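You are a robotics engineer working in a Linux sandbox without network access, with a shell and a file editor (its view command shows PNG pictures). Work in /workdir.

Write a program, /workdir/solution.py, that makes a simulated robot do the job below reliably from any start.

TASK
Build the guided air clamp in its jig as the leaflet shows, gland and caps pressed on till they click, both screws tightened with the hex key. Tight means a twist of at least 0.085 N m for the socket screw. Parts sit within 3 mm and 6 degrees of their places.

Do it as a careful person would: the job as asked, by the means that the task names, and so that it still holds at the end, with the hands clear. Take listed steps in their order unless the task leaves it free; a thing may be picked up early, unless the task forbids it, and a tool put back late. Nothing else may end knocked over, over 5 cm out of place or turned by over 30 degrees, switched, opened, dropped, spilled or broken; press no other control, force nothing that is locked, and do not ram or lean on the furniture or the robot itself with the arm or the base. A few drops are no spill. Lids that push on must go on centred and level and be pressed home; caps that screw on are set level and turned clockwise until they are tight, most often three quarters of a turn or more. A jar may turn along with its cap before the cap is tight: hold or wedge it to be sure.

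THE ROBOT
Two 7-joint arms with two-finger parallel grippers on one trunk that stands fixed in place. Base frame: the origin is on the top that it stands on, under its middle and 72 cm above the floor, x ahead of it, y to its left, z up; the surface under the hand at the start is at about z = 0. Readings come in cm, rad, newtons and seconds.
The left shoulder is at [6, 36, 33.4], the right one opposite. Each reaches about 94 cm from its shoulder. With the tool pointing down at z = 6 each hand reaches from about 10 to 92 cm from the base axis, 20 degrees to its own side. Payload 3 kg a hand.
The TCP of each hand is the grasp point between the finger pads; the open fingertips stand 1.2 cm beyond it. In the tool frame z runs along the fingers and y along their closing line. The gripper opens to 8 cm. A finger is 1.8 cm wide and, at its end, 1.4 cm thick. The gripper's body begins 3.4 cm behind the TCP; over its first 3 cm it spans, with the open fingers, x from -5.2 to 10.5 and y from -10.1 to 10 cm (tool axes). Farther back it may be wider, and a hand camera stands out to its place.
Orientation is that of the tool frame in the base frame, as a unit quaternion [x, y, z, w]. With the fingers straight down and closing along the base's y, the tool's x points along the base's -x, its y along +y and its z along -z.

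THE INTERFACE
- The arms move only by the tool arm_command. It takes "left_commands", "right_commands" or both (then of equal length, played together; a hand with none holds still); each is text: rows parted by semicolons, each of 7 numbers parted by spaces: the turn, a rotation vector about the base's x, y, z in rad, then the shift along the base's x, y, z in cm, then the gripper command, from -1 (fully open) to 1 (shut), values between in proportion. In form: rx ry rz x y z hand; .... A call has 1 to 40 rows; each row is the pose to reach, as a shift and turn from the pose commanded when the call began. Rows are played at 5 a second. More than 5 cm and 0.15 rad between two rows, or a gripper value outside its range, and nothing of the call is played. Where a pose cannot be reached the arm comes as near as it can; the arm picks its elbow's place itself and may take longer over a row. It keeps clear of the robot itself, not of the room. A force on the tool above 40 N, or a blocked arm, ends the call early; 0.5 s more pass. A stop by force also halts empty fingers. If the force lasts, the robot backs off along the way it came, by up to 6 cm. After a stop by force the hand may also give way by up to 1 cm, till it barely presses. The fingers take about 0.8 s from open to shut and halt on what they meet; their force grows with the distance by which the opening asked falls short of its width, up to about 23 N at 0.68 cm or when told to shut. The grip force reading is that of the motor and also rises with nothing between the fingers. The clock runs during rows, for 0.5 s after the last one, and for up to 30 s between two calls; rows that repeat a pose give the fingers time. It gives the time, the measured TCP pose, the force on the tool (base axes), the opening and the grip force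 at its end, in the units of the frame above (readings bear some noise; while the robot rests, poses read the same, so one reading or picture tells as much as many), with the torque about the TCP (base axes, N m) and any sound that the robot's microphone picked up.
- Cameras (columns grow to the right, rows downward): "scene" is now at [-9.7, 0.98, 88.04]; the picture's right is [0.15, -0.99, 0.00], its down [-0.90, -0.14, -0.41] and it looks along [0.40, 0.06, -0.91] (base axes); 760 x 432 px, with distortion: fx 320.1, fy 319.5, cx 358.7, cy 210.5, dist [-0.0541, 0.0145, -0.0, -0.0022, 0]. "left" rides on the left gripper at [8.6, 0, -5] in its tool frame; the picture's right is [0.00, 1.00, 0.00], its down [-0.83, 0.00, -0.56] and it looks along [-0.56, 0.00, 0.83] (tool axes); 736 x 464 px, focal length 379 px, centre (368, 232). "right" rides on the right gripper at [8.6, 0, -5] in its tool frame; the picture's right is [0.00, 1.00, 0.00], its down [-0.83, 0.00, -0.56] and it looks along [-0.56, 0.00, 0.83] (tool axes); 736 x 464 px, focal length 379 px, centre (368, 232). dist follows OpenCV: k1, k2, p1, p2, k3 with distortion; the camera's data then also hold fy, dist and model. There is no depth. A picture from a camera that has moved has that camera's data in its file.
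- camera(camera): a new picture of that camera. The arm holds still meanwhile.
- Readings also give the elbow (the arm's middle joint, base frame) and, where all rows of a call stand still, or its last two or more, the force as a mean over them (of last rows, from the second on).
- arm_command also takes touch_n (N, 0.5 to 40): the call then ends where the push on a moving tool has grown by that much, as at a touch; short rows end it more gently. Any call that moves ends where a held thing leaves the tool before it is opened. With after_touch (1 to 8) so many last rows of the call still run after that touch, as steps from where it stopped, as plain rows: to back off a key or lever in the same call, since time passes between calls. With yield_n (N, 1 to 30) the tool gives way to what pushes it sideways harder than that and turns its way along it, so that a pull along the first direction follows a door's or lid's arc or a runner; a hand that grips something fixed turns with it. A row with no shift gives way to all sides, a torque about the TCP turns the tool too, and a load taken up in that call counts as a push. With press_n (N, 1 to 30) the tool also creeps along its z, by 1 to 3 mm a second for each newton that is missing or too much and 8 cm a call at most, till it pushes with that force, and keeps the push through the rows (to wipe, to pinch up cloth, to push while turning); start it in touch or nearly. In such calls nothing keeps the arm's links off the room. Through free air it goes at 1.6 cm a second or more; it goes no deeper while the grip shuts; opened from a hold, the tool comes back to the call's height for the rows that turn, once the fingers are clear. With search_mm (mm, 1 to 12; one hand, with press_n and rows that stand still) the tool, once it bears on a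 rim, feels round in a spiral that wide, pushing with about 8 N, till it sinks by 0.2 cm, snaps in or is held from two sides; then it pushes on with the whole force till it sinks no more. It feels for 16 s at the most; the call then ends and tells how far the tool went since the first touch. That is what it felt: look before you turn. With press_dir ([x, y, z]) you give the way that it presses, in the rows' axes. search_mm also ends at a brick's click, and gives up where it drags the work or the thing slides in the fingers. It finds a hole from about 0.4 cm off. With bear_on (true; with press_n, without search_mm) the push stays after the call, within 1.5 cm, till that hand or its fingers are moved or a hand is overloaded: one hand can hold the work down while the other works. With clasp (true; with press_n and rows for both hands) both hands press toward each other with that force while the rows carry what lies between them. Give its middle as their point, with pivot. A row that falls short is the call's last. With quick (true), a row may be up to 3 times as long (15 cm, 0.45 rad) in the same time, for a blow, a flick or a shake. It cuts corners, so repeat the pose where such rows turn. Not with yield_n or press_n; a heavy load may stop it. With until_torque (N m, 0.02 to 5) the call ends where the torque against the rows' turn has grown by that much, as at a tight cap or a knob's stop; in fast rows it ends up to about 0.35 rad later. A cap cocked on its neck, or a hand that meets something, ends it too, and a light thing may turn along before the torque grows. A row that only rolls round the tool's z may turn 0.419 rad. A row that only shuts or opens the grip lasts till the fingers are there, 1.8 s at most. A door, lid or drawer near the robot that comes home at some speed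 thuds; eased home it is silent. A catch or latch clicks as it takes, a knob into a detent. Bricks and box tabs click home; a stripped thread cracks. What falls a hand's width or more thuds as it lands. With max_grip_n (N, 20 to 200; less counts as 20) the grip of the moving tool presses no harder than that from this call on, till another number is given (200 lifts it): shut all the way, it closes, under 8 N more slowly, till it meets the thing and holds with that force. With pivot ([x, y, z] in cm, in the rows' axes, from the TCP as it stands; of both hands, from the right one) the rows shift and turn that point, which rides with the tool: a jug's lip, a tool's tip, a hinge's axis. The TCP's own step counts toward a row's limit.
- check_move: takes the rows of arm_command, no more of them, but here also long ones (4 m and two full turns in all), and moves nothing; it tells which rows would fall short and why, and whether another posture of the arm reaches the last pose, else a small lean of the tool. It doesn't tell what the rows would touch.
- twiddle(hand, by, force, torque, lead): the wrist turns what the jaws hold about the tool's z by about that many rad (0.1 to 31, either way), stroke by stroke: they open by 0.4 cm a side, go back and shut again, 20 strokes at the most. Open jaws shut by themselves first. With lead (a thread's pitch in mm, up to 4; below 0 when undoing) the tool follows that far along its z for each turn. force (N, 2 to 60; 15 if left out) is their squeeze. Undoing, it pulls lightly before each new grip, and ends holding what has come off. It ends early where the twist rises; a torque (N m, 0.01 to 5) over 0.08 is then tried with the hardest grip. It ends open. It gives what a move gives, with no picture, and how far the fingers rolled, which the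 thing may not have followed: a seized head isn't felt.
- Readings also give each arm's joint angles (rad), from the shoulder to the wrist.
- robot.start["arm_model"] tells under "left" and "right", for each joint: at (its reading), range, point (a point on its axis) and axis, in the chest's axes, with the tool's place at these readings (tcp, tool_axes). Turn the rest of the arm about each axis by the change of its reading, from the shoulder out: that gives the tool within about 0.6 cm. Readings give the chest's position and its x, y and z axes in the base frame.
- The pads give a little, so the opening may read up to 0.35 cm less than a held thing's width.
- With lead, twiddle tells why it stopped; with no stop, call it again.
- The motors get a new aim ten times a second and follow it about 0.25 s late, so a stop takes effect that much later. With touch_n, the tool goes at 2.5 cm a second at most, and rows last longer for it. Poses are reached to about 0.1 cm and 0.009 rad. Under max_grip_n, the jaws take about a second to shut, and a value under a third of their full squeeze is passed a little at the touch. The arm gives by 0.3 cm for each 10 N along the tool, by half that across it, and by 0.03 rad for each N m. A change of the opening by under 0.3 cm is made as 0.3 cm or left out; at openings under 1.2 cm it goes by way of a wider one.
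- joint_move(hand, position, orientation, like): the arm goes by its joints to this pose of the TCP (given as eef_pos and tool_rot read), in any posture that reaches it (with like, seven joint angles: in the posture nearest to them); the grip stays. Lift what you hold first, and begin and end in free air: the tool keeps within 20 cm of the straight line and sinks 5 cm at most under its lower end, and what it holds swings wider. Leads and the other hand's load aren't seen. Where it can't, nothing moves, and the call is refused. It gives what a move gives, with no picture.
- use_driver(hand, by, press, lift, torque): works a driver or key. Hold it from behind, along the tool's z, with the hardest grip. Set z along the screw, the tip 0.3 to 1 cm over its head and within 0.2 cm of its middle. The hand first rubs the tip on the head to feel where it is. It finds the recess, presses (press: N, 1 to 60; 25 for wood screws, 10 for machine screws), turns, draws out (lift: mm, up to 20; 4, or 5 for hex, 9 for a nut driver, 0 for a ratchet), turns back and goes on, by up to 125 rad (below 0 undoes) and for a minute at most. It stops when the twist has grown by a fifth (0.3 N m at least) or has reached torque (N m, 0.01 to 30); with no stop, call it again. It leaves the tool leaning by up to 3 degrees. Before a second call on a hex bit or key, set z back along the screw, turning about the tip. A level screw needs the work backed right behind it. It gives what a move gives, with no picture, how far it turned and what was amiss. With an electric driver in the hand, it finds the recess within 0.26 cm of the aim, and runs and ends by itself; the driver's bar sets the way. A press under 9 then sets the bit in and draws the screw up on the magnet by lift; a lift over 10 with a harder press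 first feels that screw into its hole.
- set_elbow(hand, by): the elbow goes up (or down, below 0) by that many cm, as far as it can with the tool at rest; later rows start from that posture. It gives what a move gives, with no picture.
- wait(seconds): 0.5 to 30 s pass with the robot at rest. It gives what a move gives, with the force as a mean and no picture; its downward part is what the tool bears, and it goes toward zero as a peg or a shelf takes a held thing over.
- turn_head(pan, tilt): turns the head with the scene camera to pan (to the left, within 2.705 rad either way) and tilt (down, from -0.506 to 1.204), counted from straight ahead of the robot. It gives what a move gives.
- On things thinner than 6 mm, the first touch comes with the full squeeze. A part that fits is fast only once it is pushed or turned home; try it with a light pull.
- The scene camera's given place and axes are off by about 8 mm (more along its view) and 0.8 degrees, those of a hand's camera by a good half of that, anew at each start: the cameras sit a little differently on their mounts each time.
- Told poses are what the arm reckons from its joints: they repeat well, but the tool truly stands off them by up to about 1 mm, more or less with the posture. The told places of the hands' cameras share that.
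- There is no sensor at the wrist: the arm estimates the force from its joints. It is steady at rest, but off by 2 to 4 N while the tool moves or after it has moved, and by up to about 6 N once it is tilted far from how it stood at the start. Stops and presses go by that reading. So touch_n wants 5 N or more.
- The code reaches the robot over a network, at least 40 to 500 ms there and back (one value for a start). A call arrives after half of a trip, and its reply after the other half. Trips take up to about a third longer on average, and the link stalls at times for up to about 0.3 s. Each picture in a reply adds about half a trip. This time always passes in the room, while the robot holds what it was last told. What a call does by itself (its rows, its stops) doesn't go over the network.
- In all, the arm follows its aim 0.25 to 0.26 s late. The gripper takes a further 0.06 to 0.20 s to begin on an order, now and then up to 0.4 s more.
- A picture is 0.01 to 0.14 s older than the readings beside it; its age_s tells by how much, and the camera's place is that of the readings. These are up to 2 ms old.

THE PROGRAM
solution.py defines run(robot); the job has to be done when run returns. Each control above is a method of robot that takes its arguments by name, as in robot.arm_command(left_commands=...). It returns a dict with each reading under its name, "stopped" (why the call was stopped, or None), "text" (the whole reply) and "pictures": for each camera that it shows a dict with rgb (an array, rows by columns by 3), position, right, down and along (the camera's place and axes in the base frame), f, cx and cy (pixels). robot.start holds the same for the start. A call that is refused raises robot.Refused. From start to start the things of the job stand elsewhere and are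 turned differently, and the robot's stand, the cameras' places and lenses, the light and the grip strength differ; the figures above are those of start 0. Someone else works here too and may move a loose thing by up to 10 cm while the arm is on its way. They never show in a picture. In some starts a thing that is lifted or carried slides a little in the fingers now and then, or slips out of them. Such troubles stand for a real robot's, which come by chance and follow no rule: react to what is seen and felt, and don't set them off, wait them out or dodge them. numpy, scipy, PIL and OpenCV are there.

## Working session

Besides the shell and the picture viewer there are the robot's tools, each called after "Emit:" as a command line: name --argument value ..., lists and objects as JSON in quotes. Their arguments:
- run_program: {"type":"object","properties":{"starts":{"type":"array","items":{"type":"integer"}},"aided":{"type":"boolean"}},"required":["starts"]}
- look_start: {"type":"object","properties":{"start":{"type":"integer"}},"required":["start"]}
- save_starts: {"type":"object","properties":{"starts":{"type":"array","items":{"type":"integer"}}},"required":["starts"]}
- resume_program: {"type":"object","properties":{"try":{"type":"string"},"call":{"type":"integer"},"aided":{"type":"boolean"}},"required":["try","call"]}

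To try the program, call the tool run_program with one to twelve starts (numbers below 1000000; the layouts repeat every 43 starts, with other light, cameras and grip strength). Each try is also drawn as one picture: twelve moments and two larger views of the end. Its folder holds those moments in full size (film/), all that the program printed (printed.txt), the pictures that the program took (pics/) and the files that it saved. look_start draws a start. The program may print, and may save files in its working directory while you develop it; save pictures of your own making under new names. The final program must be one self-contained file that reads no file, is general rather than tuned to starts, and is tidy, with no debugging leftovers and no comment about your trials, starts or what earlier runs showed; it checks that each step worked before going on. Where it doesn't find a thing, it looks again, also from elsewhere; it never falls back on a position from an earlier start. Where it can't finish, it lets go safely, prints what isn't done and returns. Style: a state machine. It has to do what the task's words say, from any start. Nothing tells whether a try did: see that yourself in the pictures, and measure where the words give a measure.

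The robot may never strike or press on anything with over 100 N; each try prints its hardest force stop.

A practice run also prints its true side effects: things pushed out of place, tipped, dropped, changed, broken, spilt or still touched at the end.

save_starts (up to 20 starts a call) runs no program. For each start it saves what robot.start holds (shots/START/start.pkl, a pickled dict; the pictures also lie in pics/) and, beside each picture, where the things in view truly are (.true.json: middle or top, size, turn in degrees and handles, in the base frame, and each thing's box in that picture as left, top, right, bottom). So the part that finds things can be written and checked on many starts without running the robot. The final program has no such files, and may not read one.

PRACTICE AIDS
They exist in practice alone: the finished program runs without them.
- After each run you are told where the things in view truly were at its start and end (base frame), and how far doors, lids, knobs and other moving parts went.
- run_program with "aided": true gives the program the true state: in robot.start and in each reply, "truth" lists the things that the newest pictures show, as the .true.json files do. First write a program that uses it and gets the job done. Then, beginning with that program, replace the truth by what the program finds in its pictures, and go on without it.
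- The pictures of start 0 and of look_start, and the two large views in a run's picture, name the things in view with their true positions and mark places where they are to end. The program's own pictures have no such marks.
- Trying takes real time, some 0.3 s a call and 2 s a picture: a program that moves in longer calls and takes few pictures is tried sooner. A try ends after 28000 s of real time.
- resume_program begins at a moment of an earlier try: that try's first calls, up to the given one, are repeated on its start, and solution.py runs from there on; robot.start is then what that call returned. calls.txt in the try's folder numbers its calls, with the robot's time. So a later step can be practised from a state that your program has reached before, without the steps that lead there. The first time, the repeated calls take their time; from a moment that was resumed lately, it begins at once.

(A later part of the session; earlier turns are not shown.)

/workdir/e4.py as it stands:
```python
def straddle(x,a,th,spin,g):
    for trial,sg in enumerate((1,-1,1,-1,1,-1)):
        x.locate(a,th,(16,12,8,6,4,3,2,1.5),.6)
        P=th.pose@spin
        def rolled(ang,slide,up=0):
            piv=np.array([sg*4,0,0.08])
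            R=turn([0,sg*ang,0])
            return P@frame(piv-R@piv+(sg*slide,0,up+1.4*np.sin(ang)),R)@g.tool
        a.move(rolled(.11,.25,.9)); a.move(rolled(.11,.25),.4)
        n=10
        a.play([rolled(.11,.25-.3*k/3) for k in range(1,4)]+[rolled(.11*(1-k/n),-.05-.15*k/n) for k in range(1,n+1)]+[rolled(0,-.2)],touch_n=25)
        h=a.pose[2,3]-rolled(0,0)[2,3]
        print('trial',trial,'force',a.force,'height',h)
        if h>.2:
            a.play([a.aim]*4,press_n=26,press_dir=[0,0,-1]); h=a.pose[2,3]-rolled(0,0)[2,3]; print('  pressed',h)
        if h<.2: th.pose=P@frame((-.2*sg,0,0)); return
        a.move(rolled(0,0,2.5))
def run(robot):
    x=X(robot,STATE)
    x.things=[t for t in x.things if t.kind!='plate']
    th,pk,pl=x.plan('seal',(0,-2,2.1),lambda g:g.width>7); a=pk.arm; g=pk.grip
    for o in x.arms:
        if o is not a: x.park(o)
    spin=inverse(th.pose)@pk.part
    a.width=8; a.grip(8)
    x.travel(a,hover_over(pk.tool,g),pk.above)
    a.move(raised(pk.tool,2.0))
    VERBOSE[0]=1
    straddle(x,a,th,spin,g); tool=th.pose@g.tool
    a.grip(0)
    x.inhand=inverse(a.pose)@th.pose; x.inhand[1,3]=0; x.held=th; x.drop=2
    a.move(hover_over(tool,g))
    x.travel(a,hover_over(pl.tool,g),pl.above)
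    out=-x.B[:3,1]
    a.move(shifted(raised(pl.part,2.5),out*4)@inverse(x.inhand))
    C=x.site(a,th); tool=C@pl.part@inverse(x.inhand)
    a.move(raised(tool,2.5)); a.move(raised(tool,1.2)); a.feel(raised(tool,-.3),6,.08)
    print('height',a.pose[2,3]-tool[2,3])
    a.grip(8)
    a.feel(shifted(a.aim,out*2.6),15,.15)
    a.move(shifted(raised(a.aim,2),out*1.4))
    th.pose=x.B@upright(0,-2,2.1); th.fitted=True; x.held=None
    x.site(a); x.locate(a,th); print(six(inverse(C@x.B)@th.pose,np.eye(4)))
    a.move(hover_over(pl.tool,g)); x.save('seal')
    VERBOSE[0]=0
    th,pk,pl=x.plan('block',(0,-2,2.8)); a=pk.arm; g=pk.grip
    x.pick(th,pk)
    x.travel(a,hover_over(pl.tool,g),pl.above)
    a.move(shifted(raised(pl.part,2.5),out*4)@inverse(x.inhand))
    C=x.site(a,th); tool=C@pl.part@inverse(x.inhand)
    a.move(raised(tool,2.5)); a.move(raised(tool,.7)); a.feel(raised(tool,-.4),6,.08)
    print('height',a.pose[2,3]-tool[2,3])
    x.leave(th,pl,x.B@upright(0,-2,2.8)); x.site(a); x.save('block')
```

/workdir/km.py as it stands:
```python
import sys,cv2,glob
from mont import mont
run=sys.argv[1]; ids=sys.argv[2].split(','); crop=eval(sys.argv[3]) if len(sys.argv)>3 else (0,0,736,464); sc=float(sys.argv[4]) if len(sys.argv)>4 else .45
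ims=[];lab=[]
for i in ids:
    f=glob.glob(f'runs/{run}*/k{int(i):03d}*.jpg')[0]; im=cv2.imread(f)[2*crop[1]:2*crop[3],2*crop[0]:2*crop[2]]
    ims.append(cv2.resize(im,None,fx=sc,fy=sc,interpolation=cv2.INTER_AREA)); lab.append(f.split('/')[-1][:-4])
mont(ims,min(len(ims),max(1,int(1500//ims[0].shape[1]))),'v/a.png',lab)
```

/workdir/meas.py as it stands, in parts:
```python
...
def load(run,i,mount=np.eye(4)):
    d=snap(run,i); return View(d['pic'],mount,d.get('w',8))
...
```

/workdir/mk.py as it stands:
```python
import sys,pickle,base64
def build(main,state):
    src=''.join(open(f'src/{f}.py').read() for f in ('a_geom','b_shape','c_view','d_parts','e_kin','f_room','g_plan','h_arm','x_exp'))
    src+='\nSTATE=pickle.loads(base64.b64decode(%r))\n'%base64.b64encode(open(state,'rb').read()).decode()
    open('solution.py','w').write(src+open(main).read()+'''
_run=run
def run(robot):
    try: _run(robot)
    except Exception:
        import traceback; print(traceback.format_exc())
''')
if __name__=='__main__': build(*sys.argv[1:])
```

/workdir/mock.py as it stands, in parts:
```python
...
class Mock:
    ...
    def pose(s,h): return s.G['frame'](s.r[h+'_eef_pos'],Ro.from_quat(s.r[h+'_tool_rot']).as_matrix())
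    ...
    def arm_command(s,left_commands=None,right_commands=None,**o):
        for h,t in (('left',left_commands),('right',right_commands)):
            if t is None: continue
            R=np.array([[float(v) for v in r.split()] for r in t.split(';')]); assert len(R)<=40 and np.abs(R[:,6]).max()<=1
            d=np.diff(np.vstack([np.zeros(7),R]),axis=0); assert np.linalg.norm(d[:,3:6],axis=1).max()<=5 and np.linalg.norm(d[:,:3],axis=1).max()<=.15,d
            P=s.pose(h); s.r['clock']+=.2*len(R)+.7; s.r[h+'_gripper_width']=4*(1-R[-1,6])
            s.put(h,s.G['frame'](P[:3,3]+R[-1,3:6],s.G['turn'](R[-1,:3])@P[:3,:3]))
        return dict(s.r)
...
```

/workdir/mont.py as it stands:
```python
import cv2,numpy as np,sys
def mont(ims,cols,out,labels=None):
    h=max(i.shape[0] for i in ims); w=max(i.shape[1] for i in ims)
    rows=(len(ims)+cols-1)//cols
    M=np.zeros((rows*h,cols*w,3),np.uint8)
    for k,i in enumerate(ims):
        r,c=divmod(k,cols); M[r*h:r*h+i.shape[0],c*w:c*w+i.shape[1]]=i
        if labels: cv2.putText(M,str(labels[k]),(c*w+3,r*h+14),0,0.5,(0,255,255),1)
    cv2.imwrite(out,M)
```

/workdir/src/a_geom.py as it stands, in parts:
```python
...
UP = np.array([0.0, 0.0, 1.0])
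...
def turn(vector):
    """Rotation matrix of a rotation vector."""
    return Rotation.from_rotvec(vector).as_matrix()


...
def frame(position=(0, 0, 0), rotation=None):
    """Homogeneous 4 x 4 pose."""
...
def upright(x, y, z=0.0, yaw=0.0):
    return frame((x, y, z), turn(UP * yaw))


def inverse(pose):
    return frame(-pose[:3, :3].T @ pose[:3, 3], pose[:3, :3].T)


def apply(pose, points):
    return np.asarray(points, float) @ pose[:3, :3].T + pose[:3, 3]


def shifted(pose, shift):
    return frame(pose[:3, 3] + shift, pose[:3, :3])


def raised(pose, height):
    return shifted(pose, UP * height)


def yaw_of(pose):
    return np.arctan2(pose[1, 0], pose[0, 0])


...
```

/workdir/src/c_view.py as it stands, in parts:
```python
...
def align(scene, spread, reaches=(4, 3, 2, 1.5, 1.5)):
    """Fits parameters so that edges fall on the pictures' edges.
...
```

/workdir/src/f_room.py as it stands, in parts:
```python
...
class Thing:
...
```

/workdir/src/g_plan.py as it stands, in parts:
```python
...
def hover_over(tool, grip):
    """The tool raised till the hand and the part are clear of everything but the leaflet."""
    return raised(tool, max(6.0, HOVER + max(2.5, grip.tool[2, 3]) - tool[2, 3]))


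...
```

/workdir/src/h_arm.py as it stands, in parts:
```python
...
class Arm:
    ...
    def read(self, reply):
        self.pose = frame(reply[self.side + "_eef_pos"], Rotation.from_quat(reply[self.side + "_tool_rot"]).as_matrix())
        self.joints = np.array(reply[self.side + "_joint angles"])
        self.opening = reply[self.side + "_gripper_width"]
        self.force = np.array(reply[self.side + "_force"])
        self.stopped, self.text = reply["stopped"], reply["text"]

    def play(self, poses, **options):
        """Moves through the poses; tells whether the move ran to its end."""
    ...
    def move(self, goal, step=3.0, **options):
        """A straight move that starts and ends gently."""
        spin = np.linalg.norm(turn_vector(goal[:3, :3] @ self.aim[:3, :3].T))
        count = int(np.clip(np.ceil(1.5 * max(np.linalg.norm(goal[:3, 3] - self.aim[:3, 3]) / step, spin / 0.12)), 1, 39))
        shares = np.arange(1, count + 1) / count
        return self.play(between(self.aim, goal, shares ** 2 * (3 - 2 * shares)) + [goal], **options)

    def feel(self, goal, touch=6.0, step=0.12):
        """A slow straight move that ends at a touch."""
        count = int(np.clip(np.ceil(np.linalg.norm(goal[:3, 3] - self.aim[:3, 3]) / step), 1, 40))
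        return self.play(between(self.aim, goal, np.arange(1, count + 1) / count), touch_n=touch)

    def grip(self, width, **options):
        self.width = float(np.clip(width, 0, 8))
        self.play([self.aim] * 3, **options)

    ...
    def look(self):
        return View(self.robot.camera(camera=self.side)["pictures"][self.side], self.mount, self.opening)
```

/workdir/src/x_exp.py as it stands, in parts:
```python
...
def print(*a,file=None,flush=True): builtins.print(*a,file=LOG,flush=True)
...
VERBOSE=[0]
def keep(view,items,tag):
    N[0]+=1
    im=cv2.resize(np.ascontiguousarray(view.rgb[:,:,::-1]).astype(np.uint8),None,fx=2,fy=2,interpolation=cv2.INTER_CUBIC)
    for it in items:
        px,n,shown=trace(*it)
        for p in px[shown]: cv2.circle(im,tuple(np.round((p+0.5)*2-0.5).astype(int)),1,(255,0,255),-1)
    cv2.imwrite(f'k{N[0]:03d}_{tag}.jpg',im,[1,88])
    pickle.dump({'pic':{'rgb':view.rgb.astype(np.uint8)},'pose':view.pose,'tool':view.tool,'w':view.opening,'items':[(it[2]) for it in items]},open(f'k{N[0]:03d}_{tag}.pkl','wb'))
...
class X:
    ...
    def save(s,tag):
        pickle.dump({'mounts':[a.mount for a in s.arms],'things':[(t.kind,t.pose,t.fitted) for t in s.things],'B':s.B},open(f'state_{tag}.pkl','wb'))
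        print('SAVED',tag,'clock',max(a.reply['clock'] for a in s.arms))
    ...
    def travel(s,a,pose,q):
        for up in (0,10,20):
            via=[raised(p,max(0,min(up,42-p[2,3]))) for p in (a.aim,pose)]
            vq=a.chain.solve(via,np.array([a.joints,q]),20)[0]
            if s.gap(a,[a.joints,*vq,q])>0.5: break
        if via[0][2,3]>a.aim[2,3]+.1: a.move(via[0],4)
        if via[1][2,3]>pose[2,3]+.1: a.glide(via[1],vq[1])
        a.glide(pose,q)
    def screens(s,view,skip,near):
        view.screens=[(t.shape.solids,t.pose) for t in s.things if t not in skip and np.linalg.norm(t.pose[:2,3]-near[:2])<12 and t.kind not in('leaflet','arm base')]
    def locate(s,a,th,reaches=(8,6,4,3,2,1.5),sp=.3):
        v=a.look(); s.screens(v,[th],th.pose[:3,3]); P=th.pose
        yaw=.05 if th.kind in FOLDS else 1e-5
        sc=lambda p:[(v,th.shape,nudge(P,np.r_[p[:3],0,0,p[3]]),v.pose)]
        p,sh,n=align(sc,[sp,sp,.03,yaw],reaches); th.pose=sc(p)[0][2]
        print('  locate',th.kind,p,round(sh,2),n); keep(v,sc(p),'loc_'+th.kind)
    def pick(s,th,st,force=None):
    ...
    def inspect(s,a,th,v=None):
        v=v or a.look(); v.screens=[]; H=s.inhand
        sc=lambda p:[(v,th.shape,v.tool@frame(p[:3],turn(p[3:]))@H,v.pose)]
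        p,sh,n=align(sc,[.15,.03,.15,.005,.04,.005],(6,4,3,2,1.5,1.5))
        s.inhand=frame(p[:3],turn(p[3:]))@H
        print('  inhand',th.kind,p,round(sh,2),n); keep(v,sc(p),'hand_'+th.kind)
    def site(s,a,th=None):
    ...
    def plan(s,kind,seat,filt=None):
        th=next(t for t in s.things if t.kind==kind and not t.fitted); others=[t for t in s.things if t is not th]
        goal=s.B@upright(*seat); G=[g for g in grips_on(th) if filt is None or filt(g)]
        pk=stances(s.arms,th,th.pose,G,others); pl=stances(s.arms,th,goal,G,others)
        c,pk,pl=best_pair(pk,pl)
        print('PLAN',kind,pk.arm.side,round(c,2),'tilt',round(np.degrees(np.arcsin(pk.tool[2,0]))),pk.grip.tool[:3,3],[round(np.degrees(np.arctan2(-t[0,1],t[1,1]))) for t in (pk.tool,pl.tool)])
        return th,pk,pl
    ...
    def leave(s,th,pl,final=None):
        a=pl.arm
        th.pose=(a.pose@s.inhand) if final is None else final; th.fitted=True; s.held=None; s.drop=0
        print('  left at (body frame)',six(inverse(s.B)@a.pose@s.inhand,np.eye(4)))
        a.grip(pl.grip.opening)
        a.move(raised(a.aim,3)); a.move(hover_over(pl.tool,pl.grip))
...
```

```bash
cd /workdir && cut -c1-170 runs/023_start9/log.txt; ls runs/023_start9/*.jpg | xargs -n1 basename | tr '\n' ' '
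```

```text
PLAN seal left 6.4 tilt 30 [0.    0.25  1.569] [-172, -180]
   [play 3 ] t=472.6 pos [35.09 12.93 20.38] err [ 0.01 -0.01 -0.01] f [-0.3  0.  -1.2] w 7.95 0.1  
  locate seal [ 0.021 -0.081  0.006  0.001] 0.99 196
   [play 3 ] t=479.2 pos [49.1  -0.56  3.05] err [-0.012  0.023 -0.009] f [-2.3 -0.5 -0.5] w 7.95 0.0  
   [play 5 ] t=480.8 pos [49.13 -0.59  2.17] err [ 0.018 -0.007  0.011] f [-2.7 -0.2 -0.2] w 7.95 0.0  
   [play 14 {'touch_n': 25}] t=484.2 pos [49.26 -1.47  2.04] err [ 0.059 -0.256  0.465] f [-1.6 -2.1  9.1] w 7.98 1.2  
trial 0 force [-1.6 -2.1  9.1] height 0.4652487133841188
   [play 4 {'press_n': 26, 'press_dir': [0, 0, -1]}] t=485.4 pos [49.15 -1.36  1.58] err [-0.11  0.11 -0.46] f [-3.8  0.9  0.7] w 7.98 0.3 stopped in row 3 (left hand): t
       {'left_mean force': [-1.1, -2.88, 13.48], 'right_mean force': [1.33, 1.57, -1.4], "left joints allow a turn about the tool's z of": [2.618, -4.887], 'stops so far'
  pressed 0.005248713384118808
   [play 3 ] t=487.0 pos [49.17 -1.49  1.71] err [ 0.02 -0.13  0.13] f [-1.6 -0.1  2.8] w 5.91 37.5  
   [play 11 ] t=488.5 pos [49.3  -1.79  4.86] err [  0.099  -0.576 -15.64 ] f [-0.7 -3.2 14.3] w 0.67 38.8 stopped in row 3 (left hand): the held thing left the tool; the
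   [swing dq 0.01] t=490.9 pos [31.49 10.   20.51] err [-0.023 -0.003  0.01 ] f [-0.4  0.3 -1.2] w 0.67 38.7  
   [play 9 ] t=493.4 pos [27.37  9.94  6.95] err [-0.075 -0.087 -0.048] f [-1.1  1.1  0.1] w 0.67 38.8  
  inhand seal [ 0.033 -0.     0.055  0.     0.006 -0.   ] 0.02 122
  site [-0.005 -0.011  0.087  0.     0.    -0.005] 0.94 270
   [play 3 ] t=494.9 pos [31.03 10.09  7.16] err [-0.354  0.043  0.053] f [-14.1   0.8   2.3] w 0.67 38.7  
   [play 2 ] t=496.0 pos [31.08  9.99  6.88] err [-0.304 -0.057  1.073] f [-3.2 -0.8  0.9] w 0.67 39.2 stopped in row 2 (left hand): the force on the tool passed its limi
   [play 33 {'touch_n': 6}] t=497.2 pos [31.08  9.99  6.88] err [-0.304 -0.057  2.573] f [-1.6  0.6  1. ] w 0.67 38.9 stopped in row 3 (left hand): the force on the tool 
height 2.2730713273255088
   [play 3 ] t=499.1 pos [31.08  9.99  6.87] err [ 0.    0.   -0.01] f [-1.3  0.4  0.1] w 8.01 0.0  
   [play 18 {'touch_n': 15}] t=503.3 pos [28.49 10.    6.86] err [ 0.01   0.022 -0.026] f [-2.7  0.5 -2.3] w 8.01 0.1  
   [play 3 ] t=504.6 pos [27.09  9.96  8.84] err [ 0.01  -0.012 -0.05 ] f [-0.9  0.2  0. ] w 8.01 0.0  
  site [ 0.038 -0.033  0.082 -0.    -0.    -0.004] 0.9 168
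  locate seal [ 0.056  0.081  0.001 -0.007] 0.4 167
[-0.08  -1.939  2.013  0.    -0.    -0.002]
   [play 8 ] t=507.3 pos [31.51  9.96 20.43] err [-0.003 -0.043 -0.07 ] f [-3.4 -0.3 -1. ] w 8.01 0.1  
SAVED seal clock 507.3
PLAN block right 1.25 tilt 20 [0.    0.4   3.355] [48, -180]
  locate block [-0.1   -0.058 -0.029  0.005] 0.86 243
   [play 3 ] t=531.3 pos [15.91  1.21  3.35] err [ 0.044 -0.03   0.024] f [1.9 0.8 0.5] w 3.36 39.1  
   [swing dq 1.37] t=536.1 pos [21.72  3.65 20.87] err [-9.649 -6.342 -0.485] f [ 1.7 -0.5 -2.2] w 0.0 29.3 stopped (right hand): the held thing left the tool; the comman
  inhand block [ 0.045  0.008 -0.042 -0.001  0.005 -0.   ] 0.08 178
  site [ 0.074  0.006 -0.017 -0.    -0.001  0.   ] 0.81 120
   [play 4 ] t=542.9 pos [30.85 10.38 10.18] err [-0.558  0.36   0.882] f [-13.9  -0.1  19. ] w 0.0 29.6  
   [play 3 ] t=543.9 pos [30.67 10.65 10.12] err [-0.738  0.63   2.622] f [-1.1  1.6  2.1] w 0.0 29.9 stopped in row 2 (right hand): the force on the tool passed its limi
   [play 40 {'touch_n': 6}] t=545.3 pos [30.7  10.69 10.13] err [-0.708  0.67   3.732] f [-2.   1.8  2.4] w 0.0 30.0 stopped in row 4 (right hand): the force on the tool 
height 3.3320628885001042
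  left at (body frame) [-0.741 -2.617  6.113 -0.021  0.01  -3.133]
   [play 3 ] t=547.2 pos [30.77 10.61 10.2 ] err [ 0.07 -0.08  0.07] f [-2.  -1.2  2.7] w 4.37 1.3  
  site [ 0.012 -0.021  0.007 -0.     0.001 -0.   ] 0.91 69
SAVED block clock 550.3
k001_loc_seal.jpg k002_hand_seal.jpg k003_site.jpg k004_site.jpg k005_loc_seal.jpg k006_loc_block.jpg k007_hand_block.jpg k008_site.jpg k009_site.jpg 
```

```bash
cd /workdir && sed -n 8,9p runs/023_start9/log.txt | cut -c100-700; cat > /tmp/ed.py <<'E'
s=open('e4.py').read()
s=s[:s.index('    a.grip(0)\n')]+'''    x.locate(a,th)
    a.grip(7.6); x.locate(a,th)
    a.grip(0); x.locate(a,th)
'''
s=s.replace("        if h>.2:\n","        x.locate(a,th)\n        if h>.2:\n")
open('e5.py','w').write(s)
E
python3 /tmp/ed.py; python3 mk.py e5.py runs/019_start9/state_cap-3.pkl
```

```text
11 -0.46] f [-3.8  0.9  0.7] w 7.98 0.3 stopped in row 3 (left hand): the force on the tool passed its limit at 40 N (the readings are  
ts allow a turn about the tool's z of": [2.618, -4.887], 'stops so far': '1, the hardest at 40 N', 'stopped in row 3 (left hand)': 'the force on the tool passed its limit at 40 N (the readings are from after the stop); the commanded pose is now the measured one'}
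```

Emit:
resume_program --try "019_start9" --call 232 --aided true

```text
start 9: the program ran to its end; ended at 489 s after 14 calls; force stops 1, the hardest at 40 N; side effects: seal plate is still touched; picture: runs/024_start9/film.png
truly, at the start (base frame, cm): cylinder body middle [17.9, 21.8, 3.0], turned -61.0 degrees; piston middle [22.2, 33.2, 5.2], turned -67.0 degrees; bumper ring middle [32.4, 23.1, 0.5], turned 151.0 degrees; guide bush middle [43.2, 44.7, 1.3], turned 113.0 degrees; guide rod middle [44.0, 35.5, 5.6], turned -90.0 degrees; guide bush middle [53.8, 41.8, 1.3], turned 155.0 degrees; guide rod middle [44.0, 29.5, 5.6], turned -90.0 degrees; push plate middle [30.9, -33.4, 0.6], turned 121.0 degrees; seal plate middle [49.4, -0.9, 0.4], turned 98.0 degrees; port block middle [15.7, 1.0, 1.5], turned 138.0 degrees; rod gland middle [36.0, 48.7, 0.9], turned 114.0 degrees; lock cap middle [26.9, 19.2, 0.8], turned -166.0 degrees; lock cap middle [27.1, -13.5, 0.8], turned 178.0 degrees; lock cap middle [27.8, -18.4, 0.8], turned -14.0 degrees; socket screw middle [42.9, -24.6, 1.9], turned 10.0 degrees; socket screw middle [45.2, 20.2, 2.0], turned 112.0 degrees
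truly, at the end (base frame, cm): cylinder body middle [33.7, 10.0, 3.8], turned -90.0 degrees; bumper ring middle [32.4, 23.1, 0.5], turned 166.0 degrees; guide bush middle [35.0, 7.1, 6.5], turned -4.0 degrees; guide rod middle [35.1, 7.1, 6.8], turned -149.0 degrees; guide bush middle [35.1, 13.0, 6.5], turned 71.0 degrees; guide rod middle [35.1, 13.0, 6.8], turned -137.0 degrees; push plate middle [26.4, -36.0, 0.6], turned 146.0 degrees; seal plate middle [49.7, -1.4, 1.0], turned 98.0 degrees; port block middle [15.7, 1.0, 1.5], turned 138.0 degrees; rod gland middle [35.0, 10.0, 6.9], turned 139.0 degrees; lock cap middle [35.1, 6.9, 11.8], turned -118.0 degrees; lock cap middle [35.2, 12.8, 11.8], turned 60.0 degrees; socket screw middle [42.9, -24.6, 1.9], turned 10.0 degrees; socket screw middle [45.2, 20.2, 2.0], turned 112.0 degrees; leaflet middle [64.3, 10.5, 13.3], turned -95.0 degrees; tee handle hex key middle [44.0, -17.0, 7.5], turned -90.0 degrees
```

```bash
cd /workdir && cut -c1-170 runs/024_start9/log.txt; python3 km.py 024 2,3,4,5 '(150,230,590,464)' .8
```

```text
PLAN seal left 6.4 tilt 30 [0.    0.25  1.569] [-172, -180]
   [play 3 ] t=472.6 pos [35.09 12.93 20.38] err [ 0.01 -0.01 -0.01] f [-0.3  0.  -1.2] w 7.95 0.1  
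  locate seal [ 0.021 -0.081  0.006  0.001] 0.99 196
   [play 3 ] t=479.2 pos [49.1  -0.56  3.05] err [-0.012  0.023 -0.009] f [-2.3 -0.5 -0.5] w 7.95 0.0  
   [play 5 ] t=480.8 pos [49.13 -0.59  2.17] err [ 0.018 -0.007  0.011] f [-2.7 -0.2 -0.2] w 7.95 0.0  
   [play 14 {'touch_n': 25}] t=484.2 pos [49.26 -1.47  2.04] err [ 0.059 -0.256  0.465] f [-1.6 -2.1  9.1] w 7.98 1.2  
trial 0 force [-1.6 -2.1  9.1] height 0.4652487133841188
  locate seal [-0.144 -0.1    0.    -0.014] 0.1 189
   [play 4 {'press_n': 26, 'press_dir': [0, 0, -1]}] t=485.6 pos [49.05 -1.3   1.53] err [-0.21  0.17 -0.51] f [-3.2 -2.1 -0.1] w 7.98 1.0 stopped in row 3 (left hand): t
       {'left_mean force': [-3.84, -1.9, 18.61], 'right_mean force': [1.35, 1.6, -1.41], "left joints allow a turn about the tool's z of": [2.618, -4.887], 'stops so far'
  pressed -0.044751286615881236
  locate seal [-0.019 -0.086 -0.001  0.057] 0.32 188
   [play 3 ] t=487.2 pos [49.15 -1.43  1.6 ] err [ 0.1  -0.13  0.07] f [-0.4 -0.7 -1. ] w 7.9 20.1  
  locate seal [ 0.035 -0.235  0.006  0.008] 0.41 186
   [play 3 ] t=488.9 pos [49.15 -1.42  1.6 ] err [ 0.1  -0.12  0.07] f [-0.5  0.  -1.1] w 7.87 38.1  
  locate seal [0.    0.008 0.006 0.001] 0.45 185
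```

View /workdir/v/a.png

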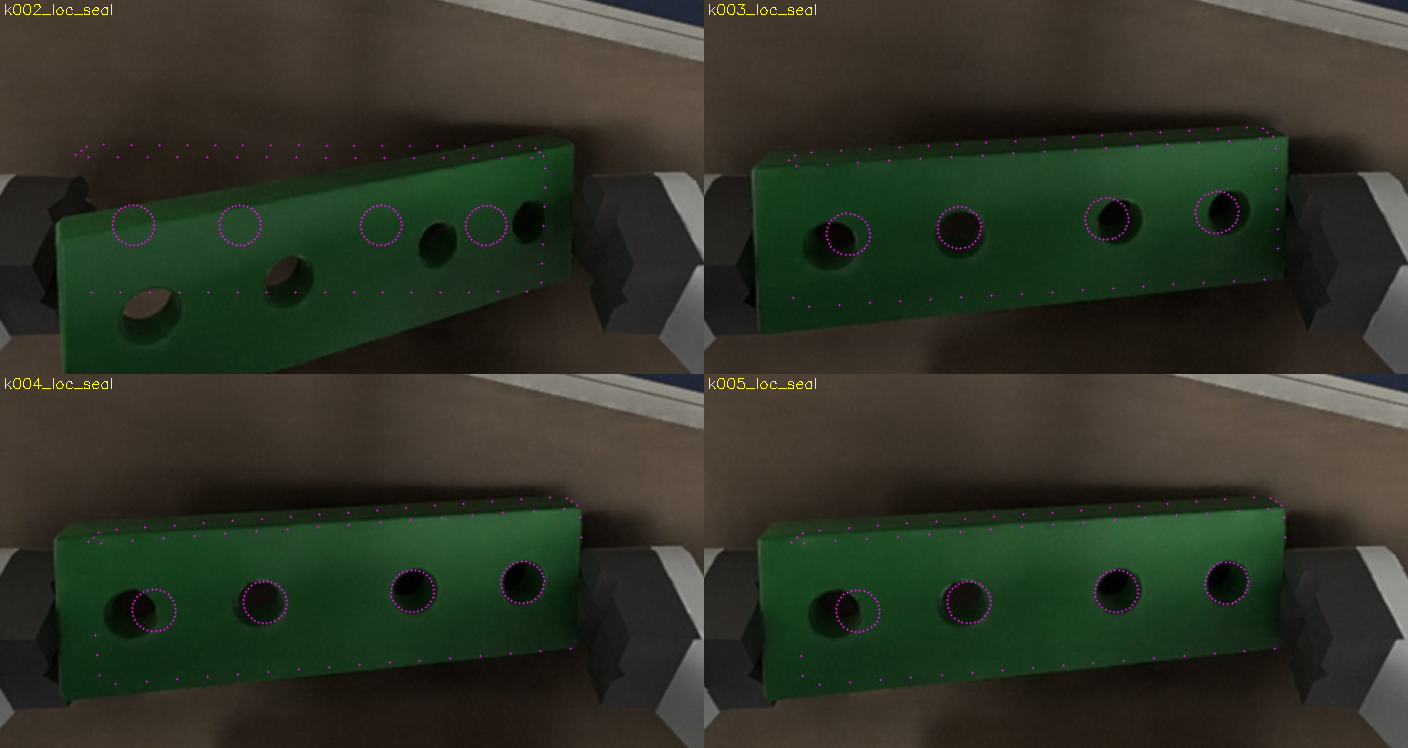

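```bash
cd /workdir && cat > /tmp/ed.py <<'E'
s=open('e4.py').read()
new='''def straddle(x,a,th,spin,g):
    for trial,sg in enumerate((1,-1,1,-1,1,-1)):
        for k in range(8):
            if a.opening>7.995: break
            a.grip(7); a.grip(8)
        x.locate(a,th,(16,12,8,6,4,3,2,1.5),.6)
        P=th.pose@spin
        def rolled(ang,slide,up=0):
            piv=np.array([sg*4,0,0.08])
            R=turn([0,sg*ang,0])
            return P@frame(piv-R@piv+(sg*slide,0,up),R)@g.tool
        a.move(rolled(.055,.25,.9))
        a.play([rolled(.055,.25,.6),rolled(.055,.25,.33),rolled(.055,.25,.33)]+[rolled(.055,.25-.1*k,.33) for k in range(1,5)]
               +[rolled(.055*(1-k/8),-.15-.006*k,.33) for k in range(1,9)]+[rolled(0,-.2,.2),rolled(0,-.2,.1),rolled(0,-.2,0),rolled(0,-.2,0)],touch_n=25)
        h=a.pose[2,3]-rolled(0,0)[2,3]
        print('trial',trial,'force',a.force,'height',h)
        if h<.2: th.pose=P@frame((-.2*sg,0,0)); x.locate(a,th); return
        x.locate(a,th)
        a.move(rolled(0,0,2.5))
'''
open('e4.py','w').write(new+s[s.index('def run'):])
E
python3 /tmp/ed.py; python3 mk.py e4.py runs/019_start9/state_cap-3.pkl && python3 mock.py 9
```

```text
clock 85.19999999999997
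```

Emit:
resume_program --try "019_start9" --call 232 --aided true

```text
start 9: the program ran to its end; ended at 605 s after 79 calls; force stops 0; side effects: none; picture: runs/025_start9/film.png
truly, at the start (base frame, cm): cylinder body middle [17.9, 21.8, 3.0], turned -61.0 degrees; piston middle [22.2, 33.2, 5.2], turned -67.0 degrees; bumper ring middle [32.4, 23.1, 0.5], turned 151.0 degrees; guide bush middle [43.2, 44.7, 1.3], turned 113.0 degrees; guide rod middle [44.0, 35.5, 5.6], turned -90.0 degrees; guide bush middle [53.8, 41.8, 1.3], turned 155.0 degrees; guide rod middle [44.0, 29.5, 5.6], turned -90.0 degrees; push plate middle [30.9, -33.4, 0.6], turned 121.0 degrees; seal plate middle [49.4, -0.9, 0.4], turned 98.0 degrees; port block middle [15.7, 1.0, 1.5], turned 138.0 degrees; rod gland middle [36.0, 48.7, 0.9], turned 114.0 degrees; lock cap middle [26.9, 19.2, 0.8], turned -166.0 degrees; lock cap middle [27.1, -13.5, 0.8], turned 178.0 degrees; lock cap middle [27.8, -18.4, 0.8], turned -14.0 degrees; socket screw middle [42.9, -24.6, 1.9], turned 10.0 degrees; socket screw middle [45.2, 20.2, 2.0], turned 112.0 degrees
truly, at the end (base frame, cm): cylinder body middle [33.6, 10.0, 3.8], turned -90.0 degrees; piston middle [34.9, 10.0, 6.8], turned -58.0 degrees; bumper ring middle [32.4, 23.1, 0.5], turned 166.0 degrees; guide bush middle [35.0, 7.1, 6.5], turned -4.0 degrees; guide rod middle [35.0, 7.1, 6.8], turned -149.0 degrees; guide bush middle [35.0, 13.1, 6.5], turned 72.0 degrees; guide rod middle [35.0, 13.1, 6.8], turned -136.0 degrees; push plate middle [26.4, -36.0, 0.6], turned 146.0 degrees; seal plate middle [31.6, 10.0, 3.4], turned 90.0 degrees; port block middle [31.7, 10.0, 5.2], turned -90.0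 degrees; rod gland middle [34.9, 10.0, 6.9], turned 139.0 degrees; lock cap middle [34.9, 10.0, 11.8], turned -180.0 degrees; lock cap middle [35.0, 7.0, 11.8], turned -118.0 degrees; lock cap middle [35.0, 13.0, 11.8], turned 60.0 degrees; socket screw middle [45.2, 20.2, 2.0], turned 112.0 degrees; leaflet middle [64.3, 10.5, 13.3], turned -95.0 degrees
```

```bash
cd /workdir && cut -c1-150 runs/025_start9/log.txt; ls runs/025_start9/*.jpg | xargs -n1 basename | tr '\n' ' '
```

```text
PLAN seal left 6.4 tilt 30 [0.    0.25  1.569] [-172, -180]
   [play 3 ] t=472.6 pos [35.09 12.93 20.38] err [ 0.01 -0.01 -0.01] f [-0.3 -0.1 -1.1] w 7.95 0.1  
   [play 3 ] t=479.2 pos [49.16 -0.97  3.59] err [ 0.008 -0.035  0.021] f [-3.1  0.9  0.3] w 6.97 0.0  
   [play 3 ] t=480.6 pos [49.16 -0.96  3.59] err [ 0.008 -0.025  0.021] f [-2.9  1.   0.4] w 7.95 0.0  
   [play 3 ] t=482.1 pos [49.16 -0.97  3.59] err [ 0.008 -0.035  0.021] f [-3.   1.1  0.3] w 6.97 0.0  
   [play 3 ] t=483.5 pos [49.16 -0.97  3.58] err [ 0.008 -0.035  0.011] f [-3.1  1.1  0.4] w 7.95 0.0  
   [play 3 ] t=484.9 pos [49.15 -0.97  3.58] err [-0.002 -0.035  0.011] f [-3.   1.   0.5] w 6.97 0.0  
   [play 3 ] t=486.4 pos [49.15 -0.97  3.57] err [-0.002 -0.035  0.001] f [-3.2  1.1  0.4] w 7.95 0.1  
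   [play 3 ] t=487.8 pos [49.15 -0.97  3.57] err [-0.002 -0.035  0.001] f [-2.9  1.   0.3] w 6.97 0.0  
   [play 3 ] t=489.2 pos [49.15 -0.97  3.57] err [-0.002 -0.035  0.001] f [-3.1  1.2  0.4] w 7.95 0.0  
   [play 3 ] t=490.7 pos [49.16 -0.97  3.56] err [ 0.008 -0.035 -0.009] f [-3.   1.1  0.5] w 6.97 0.1  
   [play 3 ] t=492.1 pos [49.15 -0.97  3.56] err [-0.002 -0.035 -0.009] f [-3.   1.2  0.3] w 7.95 0.0  
   [play 3 ] t=493.5 pos [49.15 -0.97  3.55] err [-0.002 -0.035 -0.019] f [-3.   1.2  0.4] w 6.97 0.0  
   [play 3 ] t=495.0 pos [49.15 -0.97  3.55] err [-0.002 -0.035 -0.019] f [-3.1  1.2  0.3] w 7.95 0.1  
   [play 3 ] t=496.4 pos [49.16 -0.97  3.55] err [ 0.008 -0.035 -0.019] f [-3.2  1.   0.5] w 6.97 0.0  
   [play 3 ] t=497.8 pos [49.14 -0.96  3.54] err [-0.012 -0.025 -0.029] f [-3.1  1.2  0.4] w 7.95 0.0  
   [play 3 ] t=499.3 pos [49.13 -0.95  3.58] err [-0.022 -0.015  0.011] f [-2.2  0.1  0.5] w 6.97 0.0  
   [play 3 ] t=500.7 pos [49.13 -0.95  3.58] err [-0.022 -0.015  0.011] f [-2.3  0.1  0.6] w 7.95 0.1  
  locate seal [ 0.005 -0.091  0.001  0.   ] 0.98 196
   [play 2 ] t=502.0 pos [49.11 -0.73  2.65] err [-0.001 -0.039 -0.038] f [-2.  -0.6  0.9] w 7.95 0.0  
   [play 19 {'touch_n': 25}] t=506.4 pos [49.24 -1.41  2.05] err [ 0.054 -0.187  0.48 ] f [-2.4 -1.6  7.2] w 7.98 0.6  
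trial 0 force [-2.4 -1.6  7.2] height 0.4799766258855098
  locate seal [ 0.081 -0.079  0.001 -0.037] 0.11 189
   [play 3 ] t=507.9 pos [49.04 -0.84  3.58] err [-0.118  0.185 -0.49 ] f [-1.5 -0.2 -1.1] w 7.95 0.0  
   [play 3 ] t=509.3 pos [49.05 -0.84  3.57] err [ 0.01  0.   -0.01] f [-1.5 -0.1 -1.1] w 6.97 0.0  
   [play 3 ] t=510.9 pos [49.04 -0.84  3.57] err [ 0.    0.   -0.01] f [-1.5 -0.1 -1.1] w 7.95 0.2  
   [play 3 ] t=512.4 pos [49.04 -0.84  3.56] err [ 0.    0.   -0.02] f [-1.4 -0.1 -1.1] w 6.97 0.0  
   [play 3 ] t=513.8 pos [49.04 -0.84  3.56] err [ 0.    0.   -0.02] f [-1.5 -0.1 -1.2] w 7.95 0.1  
   [play 3 ] t=515.2 pos [49.09 -0.86  3.57] err [ 0.05 -0.02 -0.01] f [-1.7  0.1  0.1] w 6.97 0.1  
   [play 3 ] t=516.7 pos [49.09 -0.86  3.57] err [ 0.05 -0.02 -0.01] f [-1.7  0.1  0.2] w 7.95 0.0  
   [play 3 ] t=518.1 pos [49.09 -0.86  3.56] err [ 0.05 -0.02 -0.02] f [-1.5  0.1  0. ] w 6.97 0.0  
   [play 3 ] t=519.5 pos [49.09 -0.86  3.56] err [ 0.05 -0.02 -0.02] f [-1.7  0.   0.1] w 7.95 0.0  
   [play 3 ] t=521.0 pos [49.08 -0.86  3.55] err [ 0.04 -0.02 -0.03] f [-1.5  0.1  0.1] w 6.97 0.0  
   [play 3 ] t=522.4 pos [49.08 -0.86  3.55] err [ 0.04 -0.02 -0.03] f [-1.5  0.1  0. ] w 7.95 0.0  
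   [play 3 ] t=523.8 pos [49.08 -0.86  3.54] err [ 0.04 -0.02 -0.04] f [-1.7  0.3  0.1] w 6.97 0.1  
   [play 3 ] t=525.3 pos [49.08 -0.87  3.54] err [ 0.04 -0.03 -0.04] f [-1.7  0.1  0.1] w 7.95 0.0  
   [play 3 ] t=526.9 pos [49.07 -0.86  3.58] err [ 0.03 -0.02  0.  ] f [-1.8 -1.8 -0.5] w 6.97 0.1  
   [play 3 ] t=528.3 pos [49.07 -0.86  3.57] err [ 0.03 -0.02 -0.01] f [-1.9 -1.7 -0.4] w 7.95 0.0  
   [play 3 ] t=529.8 pos [49.07 -0.86  3.56] err [ 0.03 -0.02 -0.02] f [-1.8 -1.7 -0.4] w 6.97 0.0  
   [play 3 ] t=531.2 pos [49.07 -0.86  3.56] err [ 0.03 -0.02 -0.02] f [-1.8 -1.8 -0.5] w 7.95 0.0  
  locate seal [ 0.008 -0.153 -0.003  0.044] 0.97 196
   [play 2 ] t=532.5 pos [49.35 -1.58  2.69] err [0.054 0.013 0.004] f [-2.9 -0.3  0.6] w 7.95 0.0  
   [play 19 {'touch_n': 25}] t=536.9 pos [49.28 -1.07  1.61] err [ 0.062 -0.01   0.042] f [-1.8  0.  -0.1] w 7.98 1.1  
trial 1 force [-1.8  0.  -0.1] height 0.04165372930839051
  locate seal [ 0.09  -0.058 -0.008 -0.001] 0.96 185
   [play 3 ] t=539.0 pos [49.28 -1.08  1.61] err [ 0.062 -0.02   0.042] f [-1.8 -0.4 -0.5] w 7.9 35.9  
   [play 11 ] t=541.8 pos [49.38 -1.09 20.49] err [ 0.073  0.029 -0.01 ] f [-1.6  0.6 -0.8] w 7.9 35.3  
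   [swing dq 0.04] t=543.7 pos [31.46 10.01 20.47] err [-0.053  0.007 -0.03 ] f [-2.4 -0.3  0.5] w 7.9 35.9  
   [play 9 ] t=546.1 pos [27.45  9.94  6.91] err [-0.042 -0.041 -0.009] f [-0.9  0.3 -0.7] w 7.9 35.2  
  inhand seal [ 0.003  0.015 -0.019  0.001  0.006 -0.001] 0.98 184
  site [ 0.015 -0.035  0.078  0.     0.    -0.005] 0.92 274
   [play 4 ] t=547.8 pos [31.52 10.01  6.95] err [ 0.007  0.018 -0.02 ] f [-1.8 -0.1 -0.1] w 7.9 35.5  
   [play 2 ] t=548.9 pos [31.51  9.91  5.65] err [-0.003 -0.082 -0.02 ] f [-1.7  0.3  0.3] w 7.9 35.0  
   [play 19 {'touch_n': 6}] t=552.7 pos [31.49  9.99  4.62] err [-0.023 -0.002  0.45 ] f [-2.2  1.1  0.1] w 7.9 35.8 stopped in row 16 (left hand): th
height 0.14990209988372705
   [play 3 ] t=553.9 pos [31.49  9.99  4.61] err [ 0.    0.   -0.01] f [-1.9  1.2  0. ] w 8.01 0.0  
   [play 18 {'touch_n': 15}] t=558.2 pos [28.86  9.97  4.62] err [-0.03  -0.008 -0.006] f [-0.7 -0.3 -0.3] w 8.01 0.1  
   [play 3 ] t=559.4 pos [27.48  9.97  6.56] err [-0.01  -0.002 -0.07 ] f [-1.7  0.4  0.3] w 8.01 0.1  
  site [-0.059  0.002  0.002  0.     0.    -0.004] 0.69 167
  locate seal [-0.161 -0.109  0.015  0.001] 0.69 162
[ 0.085 -2.175  2.036  0.    -0.     0.006]
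   [play 9 ] t=562.4 pos [31.52 10.05 20.5 ] err [0.007 0.047 0.   ] f [-1.7 -0.4 -0.5] w 8.01 0.1  
SAVED seal clock 562.4
PLAN block right 1.25 tilt 20 [0.    0.4   3.355] [48, -180]
  locate block [-0.101 -0.041 -0.031  0.006] 0.85 243
   [play 3 ] t=586.1 pos [15.89  1.25  3.31] err [ 0.026 -0.008 -0.014] f [ 3.  -0.7 -0.6] w 3.36 38.9  
  inhand block [-0.149 -0.004  0.094  0.001 -0.008  0.   ] 0.86 154
  site [-0.026 -0.012 -0.023 -0.    -0.001  0.001] 0.84 120
   [play 14 {'touch_n': 6}] t=600.2 pos [31.43 10.03  7.02] err [-0.007  0.051  0.473] f [2.2 0.9 0.2] w 3.36 39.1 stopped in row 11 (right hand): the
height 0.07331172214667614
  left at (body frame) [-0.022 -2.031  2.848 -0.007 -0.002  3.14 ]
   [play 3 ] t=601.6 pos [31.43 10.03  7.01] err [ 0.    0.   -0.01] f [ 2.1  0.5 -0.2] w 4.34 0.1  
  site [-0.107 -0.038  0.026 -0.     0.    -0.   ] 0.97 73
SAVED block clock 604.9
k001_loc_seal.jpg k002_loc_seal.jpg k003_loc_seal.jpg k004_loc_seal.jpg k005_hand_seal.jpg k006_site.jpg k007_site.jpg k008_loc_seal.jpg k009_loc_block.jpg k010_hand_block.jpg k011_site.jpg k012_site.jpg 
```

```bash
cd /workdir && cat > solution.py <<'E'
def run(robot):
    def g(*ws,**o):
        t=';'.join('0 0 0 0 0 0 %.4f'%(1-w/4) for w in ws)
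        r=robot.arm_command(left_commands=t,right_commands=t,**o); return r['left_gripper_width'],r['right_gripper_width']
    f=open('log.txt','w')
    for w in (0,0.3,0.7,1.5,2,3,4,5,6,6.5,7,7.3,7.6,7.7):
        print(w,g(w,w),g(8),g(8,8,8),file=f)
    for w in (0,4,7):
        print('ramp',w,g(w,w),g(7,7.3,7.6,7.8,8,8),file=f)
        print('pulse',w,g(w,w),g(8,7.5,8,7.5,8),file=f)
        print('inrow',w,g(w,8),file=f)
    for m in (20,60,200):
        print('max',m,g(4,4,max_grip_n=m),g(8,8),g(0,0),g(8,8),file=f)
    f.close()
E
```

```text
(no output)
```

Emit:
run_program --starts '[8]' --aided true

```text
start 8: the program ran to its end; ended at 107 s after 69 calls; force stops 0; side effects: none; picture: runs/026_start8/film.png
truly, at the start (base frame, cm): cylinder body middle [18.3, 11.8, 3.0], turned -83.0 degrees; piston middle [27.4, 36.6, 5.2], turned -77.0 degrees; bumper ring middle [34.6, 35.1, 0.5], turned -164.0 degrees; guide bush middle [44.6, 7.4, 1.3], turned -69.0 degrees; guide rod middle [44.0, 35.5, 5.6], turned -90.0 degrees; guide bush middle [54.7, 28.0, 1.3], turned -102.0 degrees; guide rod middle [44.0, 29.5, 5.6], turned -90.0 degrees; push plate middle [27.4, -17.7, 0.6], turned -147.0 degrees; seal plate middle [17.9, -3.4, 0.4], turned -68.0 degrees; port block middle [31.7, -0.2, 1.5], turned 25.0 degrees; lock cap middle [33.8, 18.2, 0.8], turned -27.0 degrees; lock cap middle [38.9, 20.9, 0.8], turned 30.0 degrees; lock cap middle [40.6, 14.2, 0.8], turned -102.0 degrees; socket screw middle [53.1, 0.5, 1.9], turned -136.0 degrees; leaflet middle [68.5, 9.4, 13.3], turned -90.0 degrees; tee handle hex key middle [44.0, -17.0, 7.5], turned -90.0 degrees
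truly, at the end (base frame, cm): cylinder body middle [18.3, 11.8, 3.0], turned -83.0 degrees; piston middle [27.4, 36.6, 5.2], turned -77.0 degrees; bumper ring middle [34.6, 35.1, 0.5], turned -164.0 degrees; guide bush middle [44.6, 7.4, 1.3], turned -69.0 degrees; guide rod middle [44.0, 35.5, 5.6], turned -90.0 degrees; guide bush middle [54.7, 28.0, 1.3], turned -102.0 degrees; guide rod middle [44.0, 29.5, 5.6], turned -90.0 degrees; push plate middle [27.4, -17.7, 0.6], turned -147.0 degrees; seal plate middle [17.9, -3.4, 0.4], turned -68.0 degrees; port block middle [31.7, -0.2, 1.5], turned 25.0 degrees; lock cap middle [33.8, 18.2, 0.8], turned -27.0 degrees; lock cap middle [38.9, 20.9, 0.8], turned 30.0 degrees; lock cap middle [40.6, 14.2, 0.8], turned -102.0 degrees; socket screw middle [53.1, 0.5, 1.9], turned -136.0 degrees; leaflet middle [68.5, 9.4, 13.3], turned -90.0 degrees; tee handle hex key middle [44.0, -17.0, 7.5], turned -90.0 degrees
```

```bash
cd /workdir && cat runs/026_start8/log.txt
```

```text
0 (0.0, 0.0) (8.01, 7.95) (8.01, 7.95)
0.3 (0.36, 0.27) (8.01, 8.01) (8.01, 8.01)
0.7 (0.75, 0.75) (7.98, 7.98) (7.98, 7.98)
1.5 (1.5, 1.53) (8.01, 8.01) (8.01, 8.01)
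2 (1.98, 1.98) (8.01, 7.95) (8.01, 7.95)
3 (3.03, 3.03) (7.98, 7.98) (7.98, 7.98)
4 (3.99, 3.99) (7.98, 7.98) (7.98, 7.98)
5 (4.98, 4.98) (7.98, 7.98) (7.98, 7.98)
6 (6.0, 5.97) (7.98, 7.98) (7.98, 7.98)
6.5 (6.48, 6.48) (7.98, 7.98) (7.98, 7.98)
7 (6.99, 6.99) (7.98, 7.98) (7.98, 7.98)
7.3 (7.29, 7.29) (7.98, 7.98) (7.98, 7.98)
7.6 (7.59, 7.59) (7.98, 7.98) (7.98, 7.98)
7.7 (7.68, 7.68) (7.98, 7.98) (7.98, 7.98)
ramp 0 (0.0, 0.0) (8.01, 8.01)
pulse 0 (0.0, 0.0) (7.95, 7.95)
inrow 0 (7.98, 7.95)
ramp 4 (3.99, 3.96) (7.98, 7.98)
pulse 4 (3.99, 3.99) (7.98, 7.98)
inrow 4 (7.98, 7.98)
ramp 7 (6.99, 6.99) (7.98, 7.98)
pulse 7 (6.99, 6.99) (7.98, 7.98)
inrow 7 (7.98, 7.98)
max 20 (3.99, 4.14) (7.98, 8.01) (0.0, 0.03) (7.98, 8.01)
max 60 (3.96, 3.99) (7.98, 8.01) (0.0, 0.0) (8.01, 7.95)
max 200 (3.99, 3.96) (8.01, 7.95) (0.0, 0.0) (8.01, 8.01)
```

```bash
cd /workdir && python3 -c "
import pickle
S=pickle.load(open('runs/025_start9/state_block.pkl','rb'))
for k,p,f in S['things']: print(k,p[:3,3].round(1),f)" | grep -v True; tail -1 runs/025_start9/calls.txt
cat > e6.py <<'E'
def run(robot):
    x=X(robot,STATE)
    x.things=[t for t in x.things if t.kind!='plate' and (t.kind!='screw' or t.pose[1,3]<0)]
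    if not any(t.kind=='key' for t in x.things): x.things.append(Thing('key',upright(44,-17,.4,-np.pi/2)))
    th,pk,pl=x.plan('screw',(3,-2,3.3)); a=pk.arm; g=pk.grip
    x.pick(th,pk)
    x.travel(a,hover_over(pl.tool,g),pl.above)
    a.move(raised(pl.part,2.5)@inverse(x.inhand))
    C=x.site(a,th); part=C@pl.part; part=part@upright(0,0,0,yaw_of(inverse(part)@a.aim@x.inhand)); tool=part@inverse(x.inhand)
    VERBOSE[0]=1
    a.move(raised(tool,1.6)); a.feel(tool,6,.08)
    print('height',a.pose[2,3]-tool[2,3])
    x.leave(th,pl,C@x.B@upright(3,-2,2.1))
    a.move(raised(pl.tool,2)); v=a.look(); x.screens(v,[th],th.pose[:3,3]); P=th.pose
    sc=lambda p:[(v,th.shape,shifted(P,p),v.pose)]
    p,sh,n=align(sc,[.04,.04,.4],(16,12,8,6,4,3,2)); print('screw',p,sh,n); keep(v,sc(p),'screw'); th.pose=shifted(P,p)
    a.move(hover_over(pl.tool,g))
    x.save('screw')
    head=apply(th.pose,UP*3.8)
    key,pk,pl=x.plan('key',(3,-2,6.4)); a=pk.arm; g=pk.grip
    x.pick(key,pk)
    x.inspect(a,key)
    x.travel(a,hover_over(pl.tool,g),pl.above)
    part=frame(head+UP*.6,pl.part[:3,:3])
    a.move(raised(part,1)@inverse(x.inhand))
    C=x.site(a,key)
    a.move(part@inverse(x.inhand))
    x.save('key')
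    for k in range(2):
        r=robot.use_driver(hand=a.side,by=60,press=10,lift=5,torque=.11); a.read(r); a.aim=a.pose
        print(r['text']); x.site(a,key)
        break
E
python3 mk.py e6.py runs/025_start9/state_block.pkl && python3 mock.py 9 && grep -v '^   \[' /tmp/mock/log.txt | cut -c1-200 | head -20
```

```text
screw [ 42.9 -24.6   0. ] False
screw [45.2 20.2  0.1] False
jig [34. 10.  0.] False
mast [0. 0. 0.] False
arm base [ 6. 36.  0.] False
arm base [  6. -36.   0.] False
rod rack [44.  32.5  0. ] False
bush rack [45.2 18.   0. ] False
screw rack [44. -3.  0.] False
key holder [ 44. -17.   0.] False
key [ 44.  -17.    0.4] False
leaflet [63.  8.  0.] False
screw [32.4 23.1  0. ] False
311 605.0 s camera
clock 61.3
PLAN screw right 0.42 tilt 30 [0.    0.    4.239] [-35, -180]
  locate screw [0. 0. 0. 0.] 0.0 89
  inhand screw [0. 0. 0. 0. 0. 0.] 0.0 13
  site [0. 0. 0. 0. 0. 0.] 0.0 75
height -3.876263665603119e-06
  left at (body frame) [ 3.    -2.     3.3    0.     0.    -1.571]
screw [0. 0. 0.] 0.0 36
SAVED screw clock 42.99999999999999
PLAN key right 0.75 tilt 0 [ 0.    0.   13.45] [90, 90]
  locate key [0. 0. 0. 0.] 0.0 70
  inhand key [0. 0. 0. 0. 0. 0.] 0.0 77
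  inhand key [0. 0. 0. 0. 0. 0.] 0.0 77
  site [0. 0. 0. 0. 0. 0.] 0.0 146
SAVED key clock 61.3
clock: 0.0
left_eef_pos: [40.96, 50.07, 26.19]
left_tool_rot: [0.0, 1.0, 0.0, 0.0]
left_force: [0.0, 0.0, 0.0]
left_ft_torque: [0.0, 0.0, 0.0]
left_gripper_width: 8.01
```

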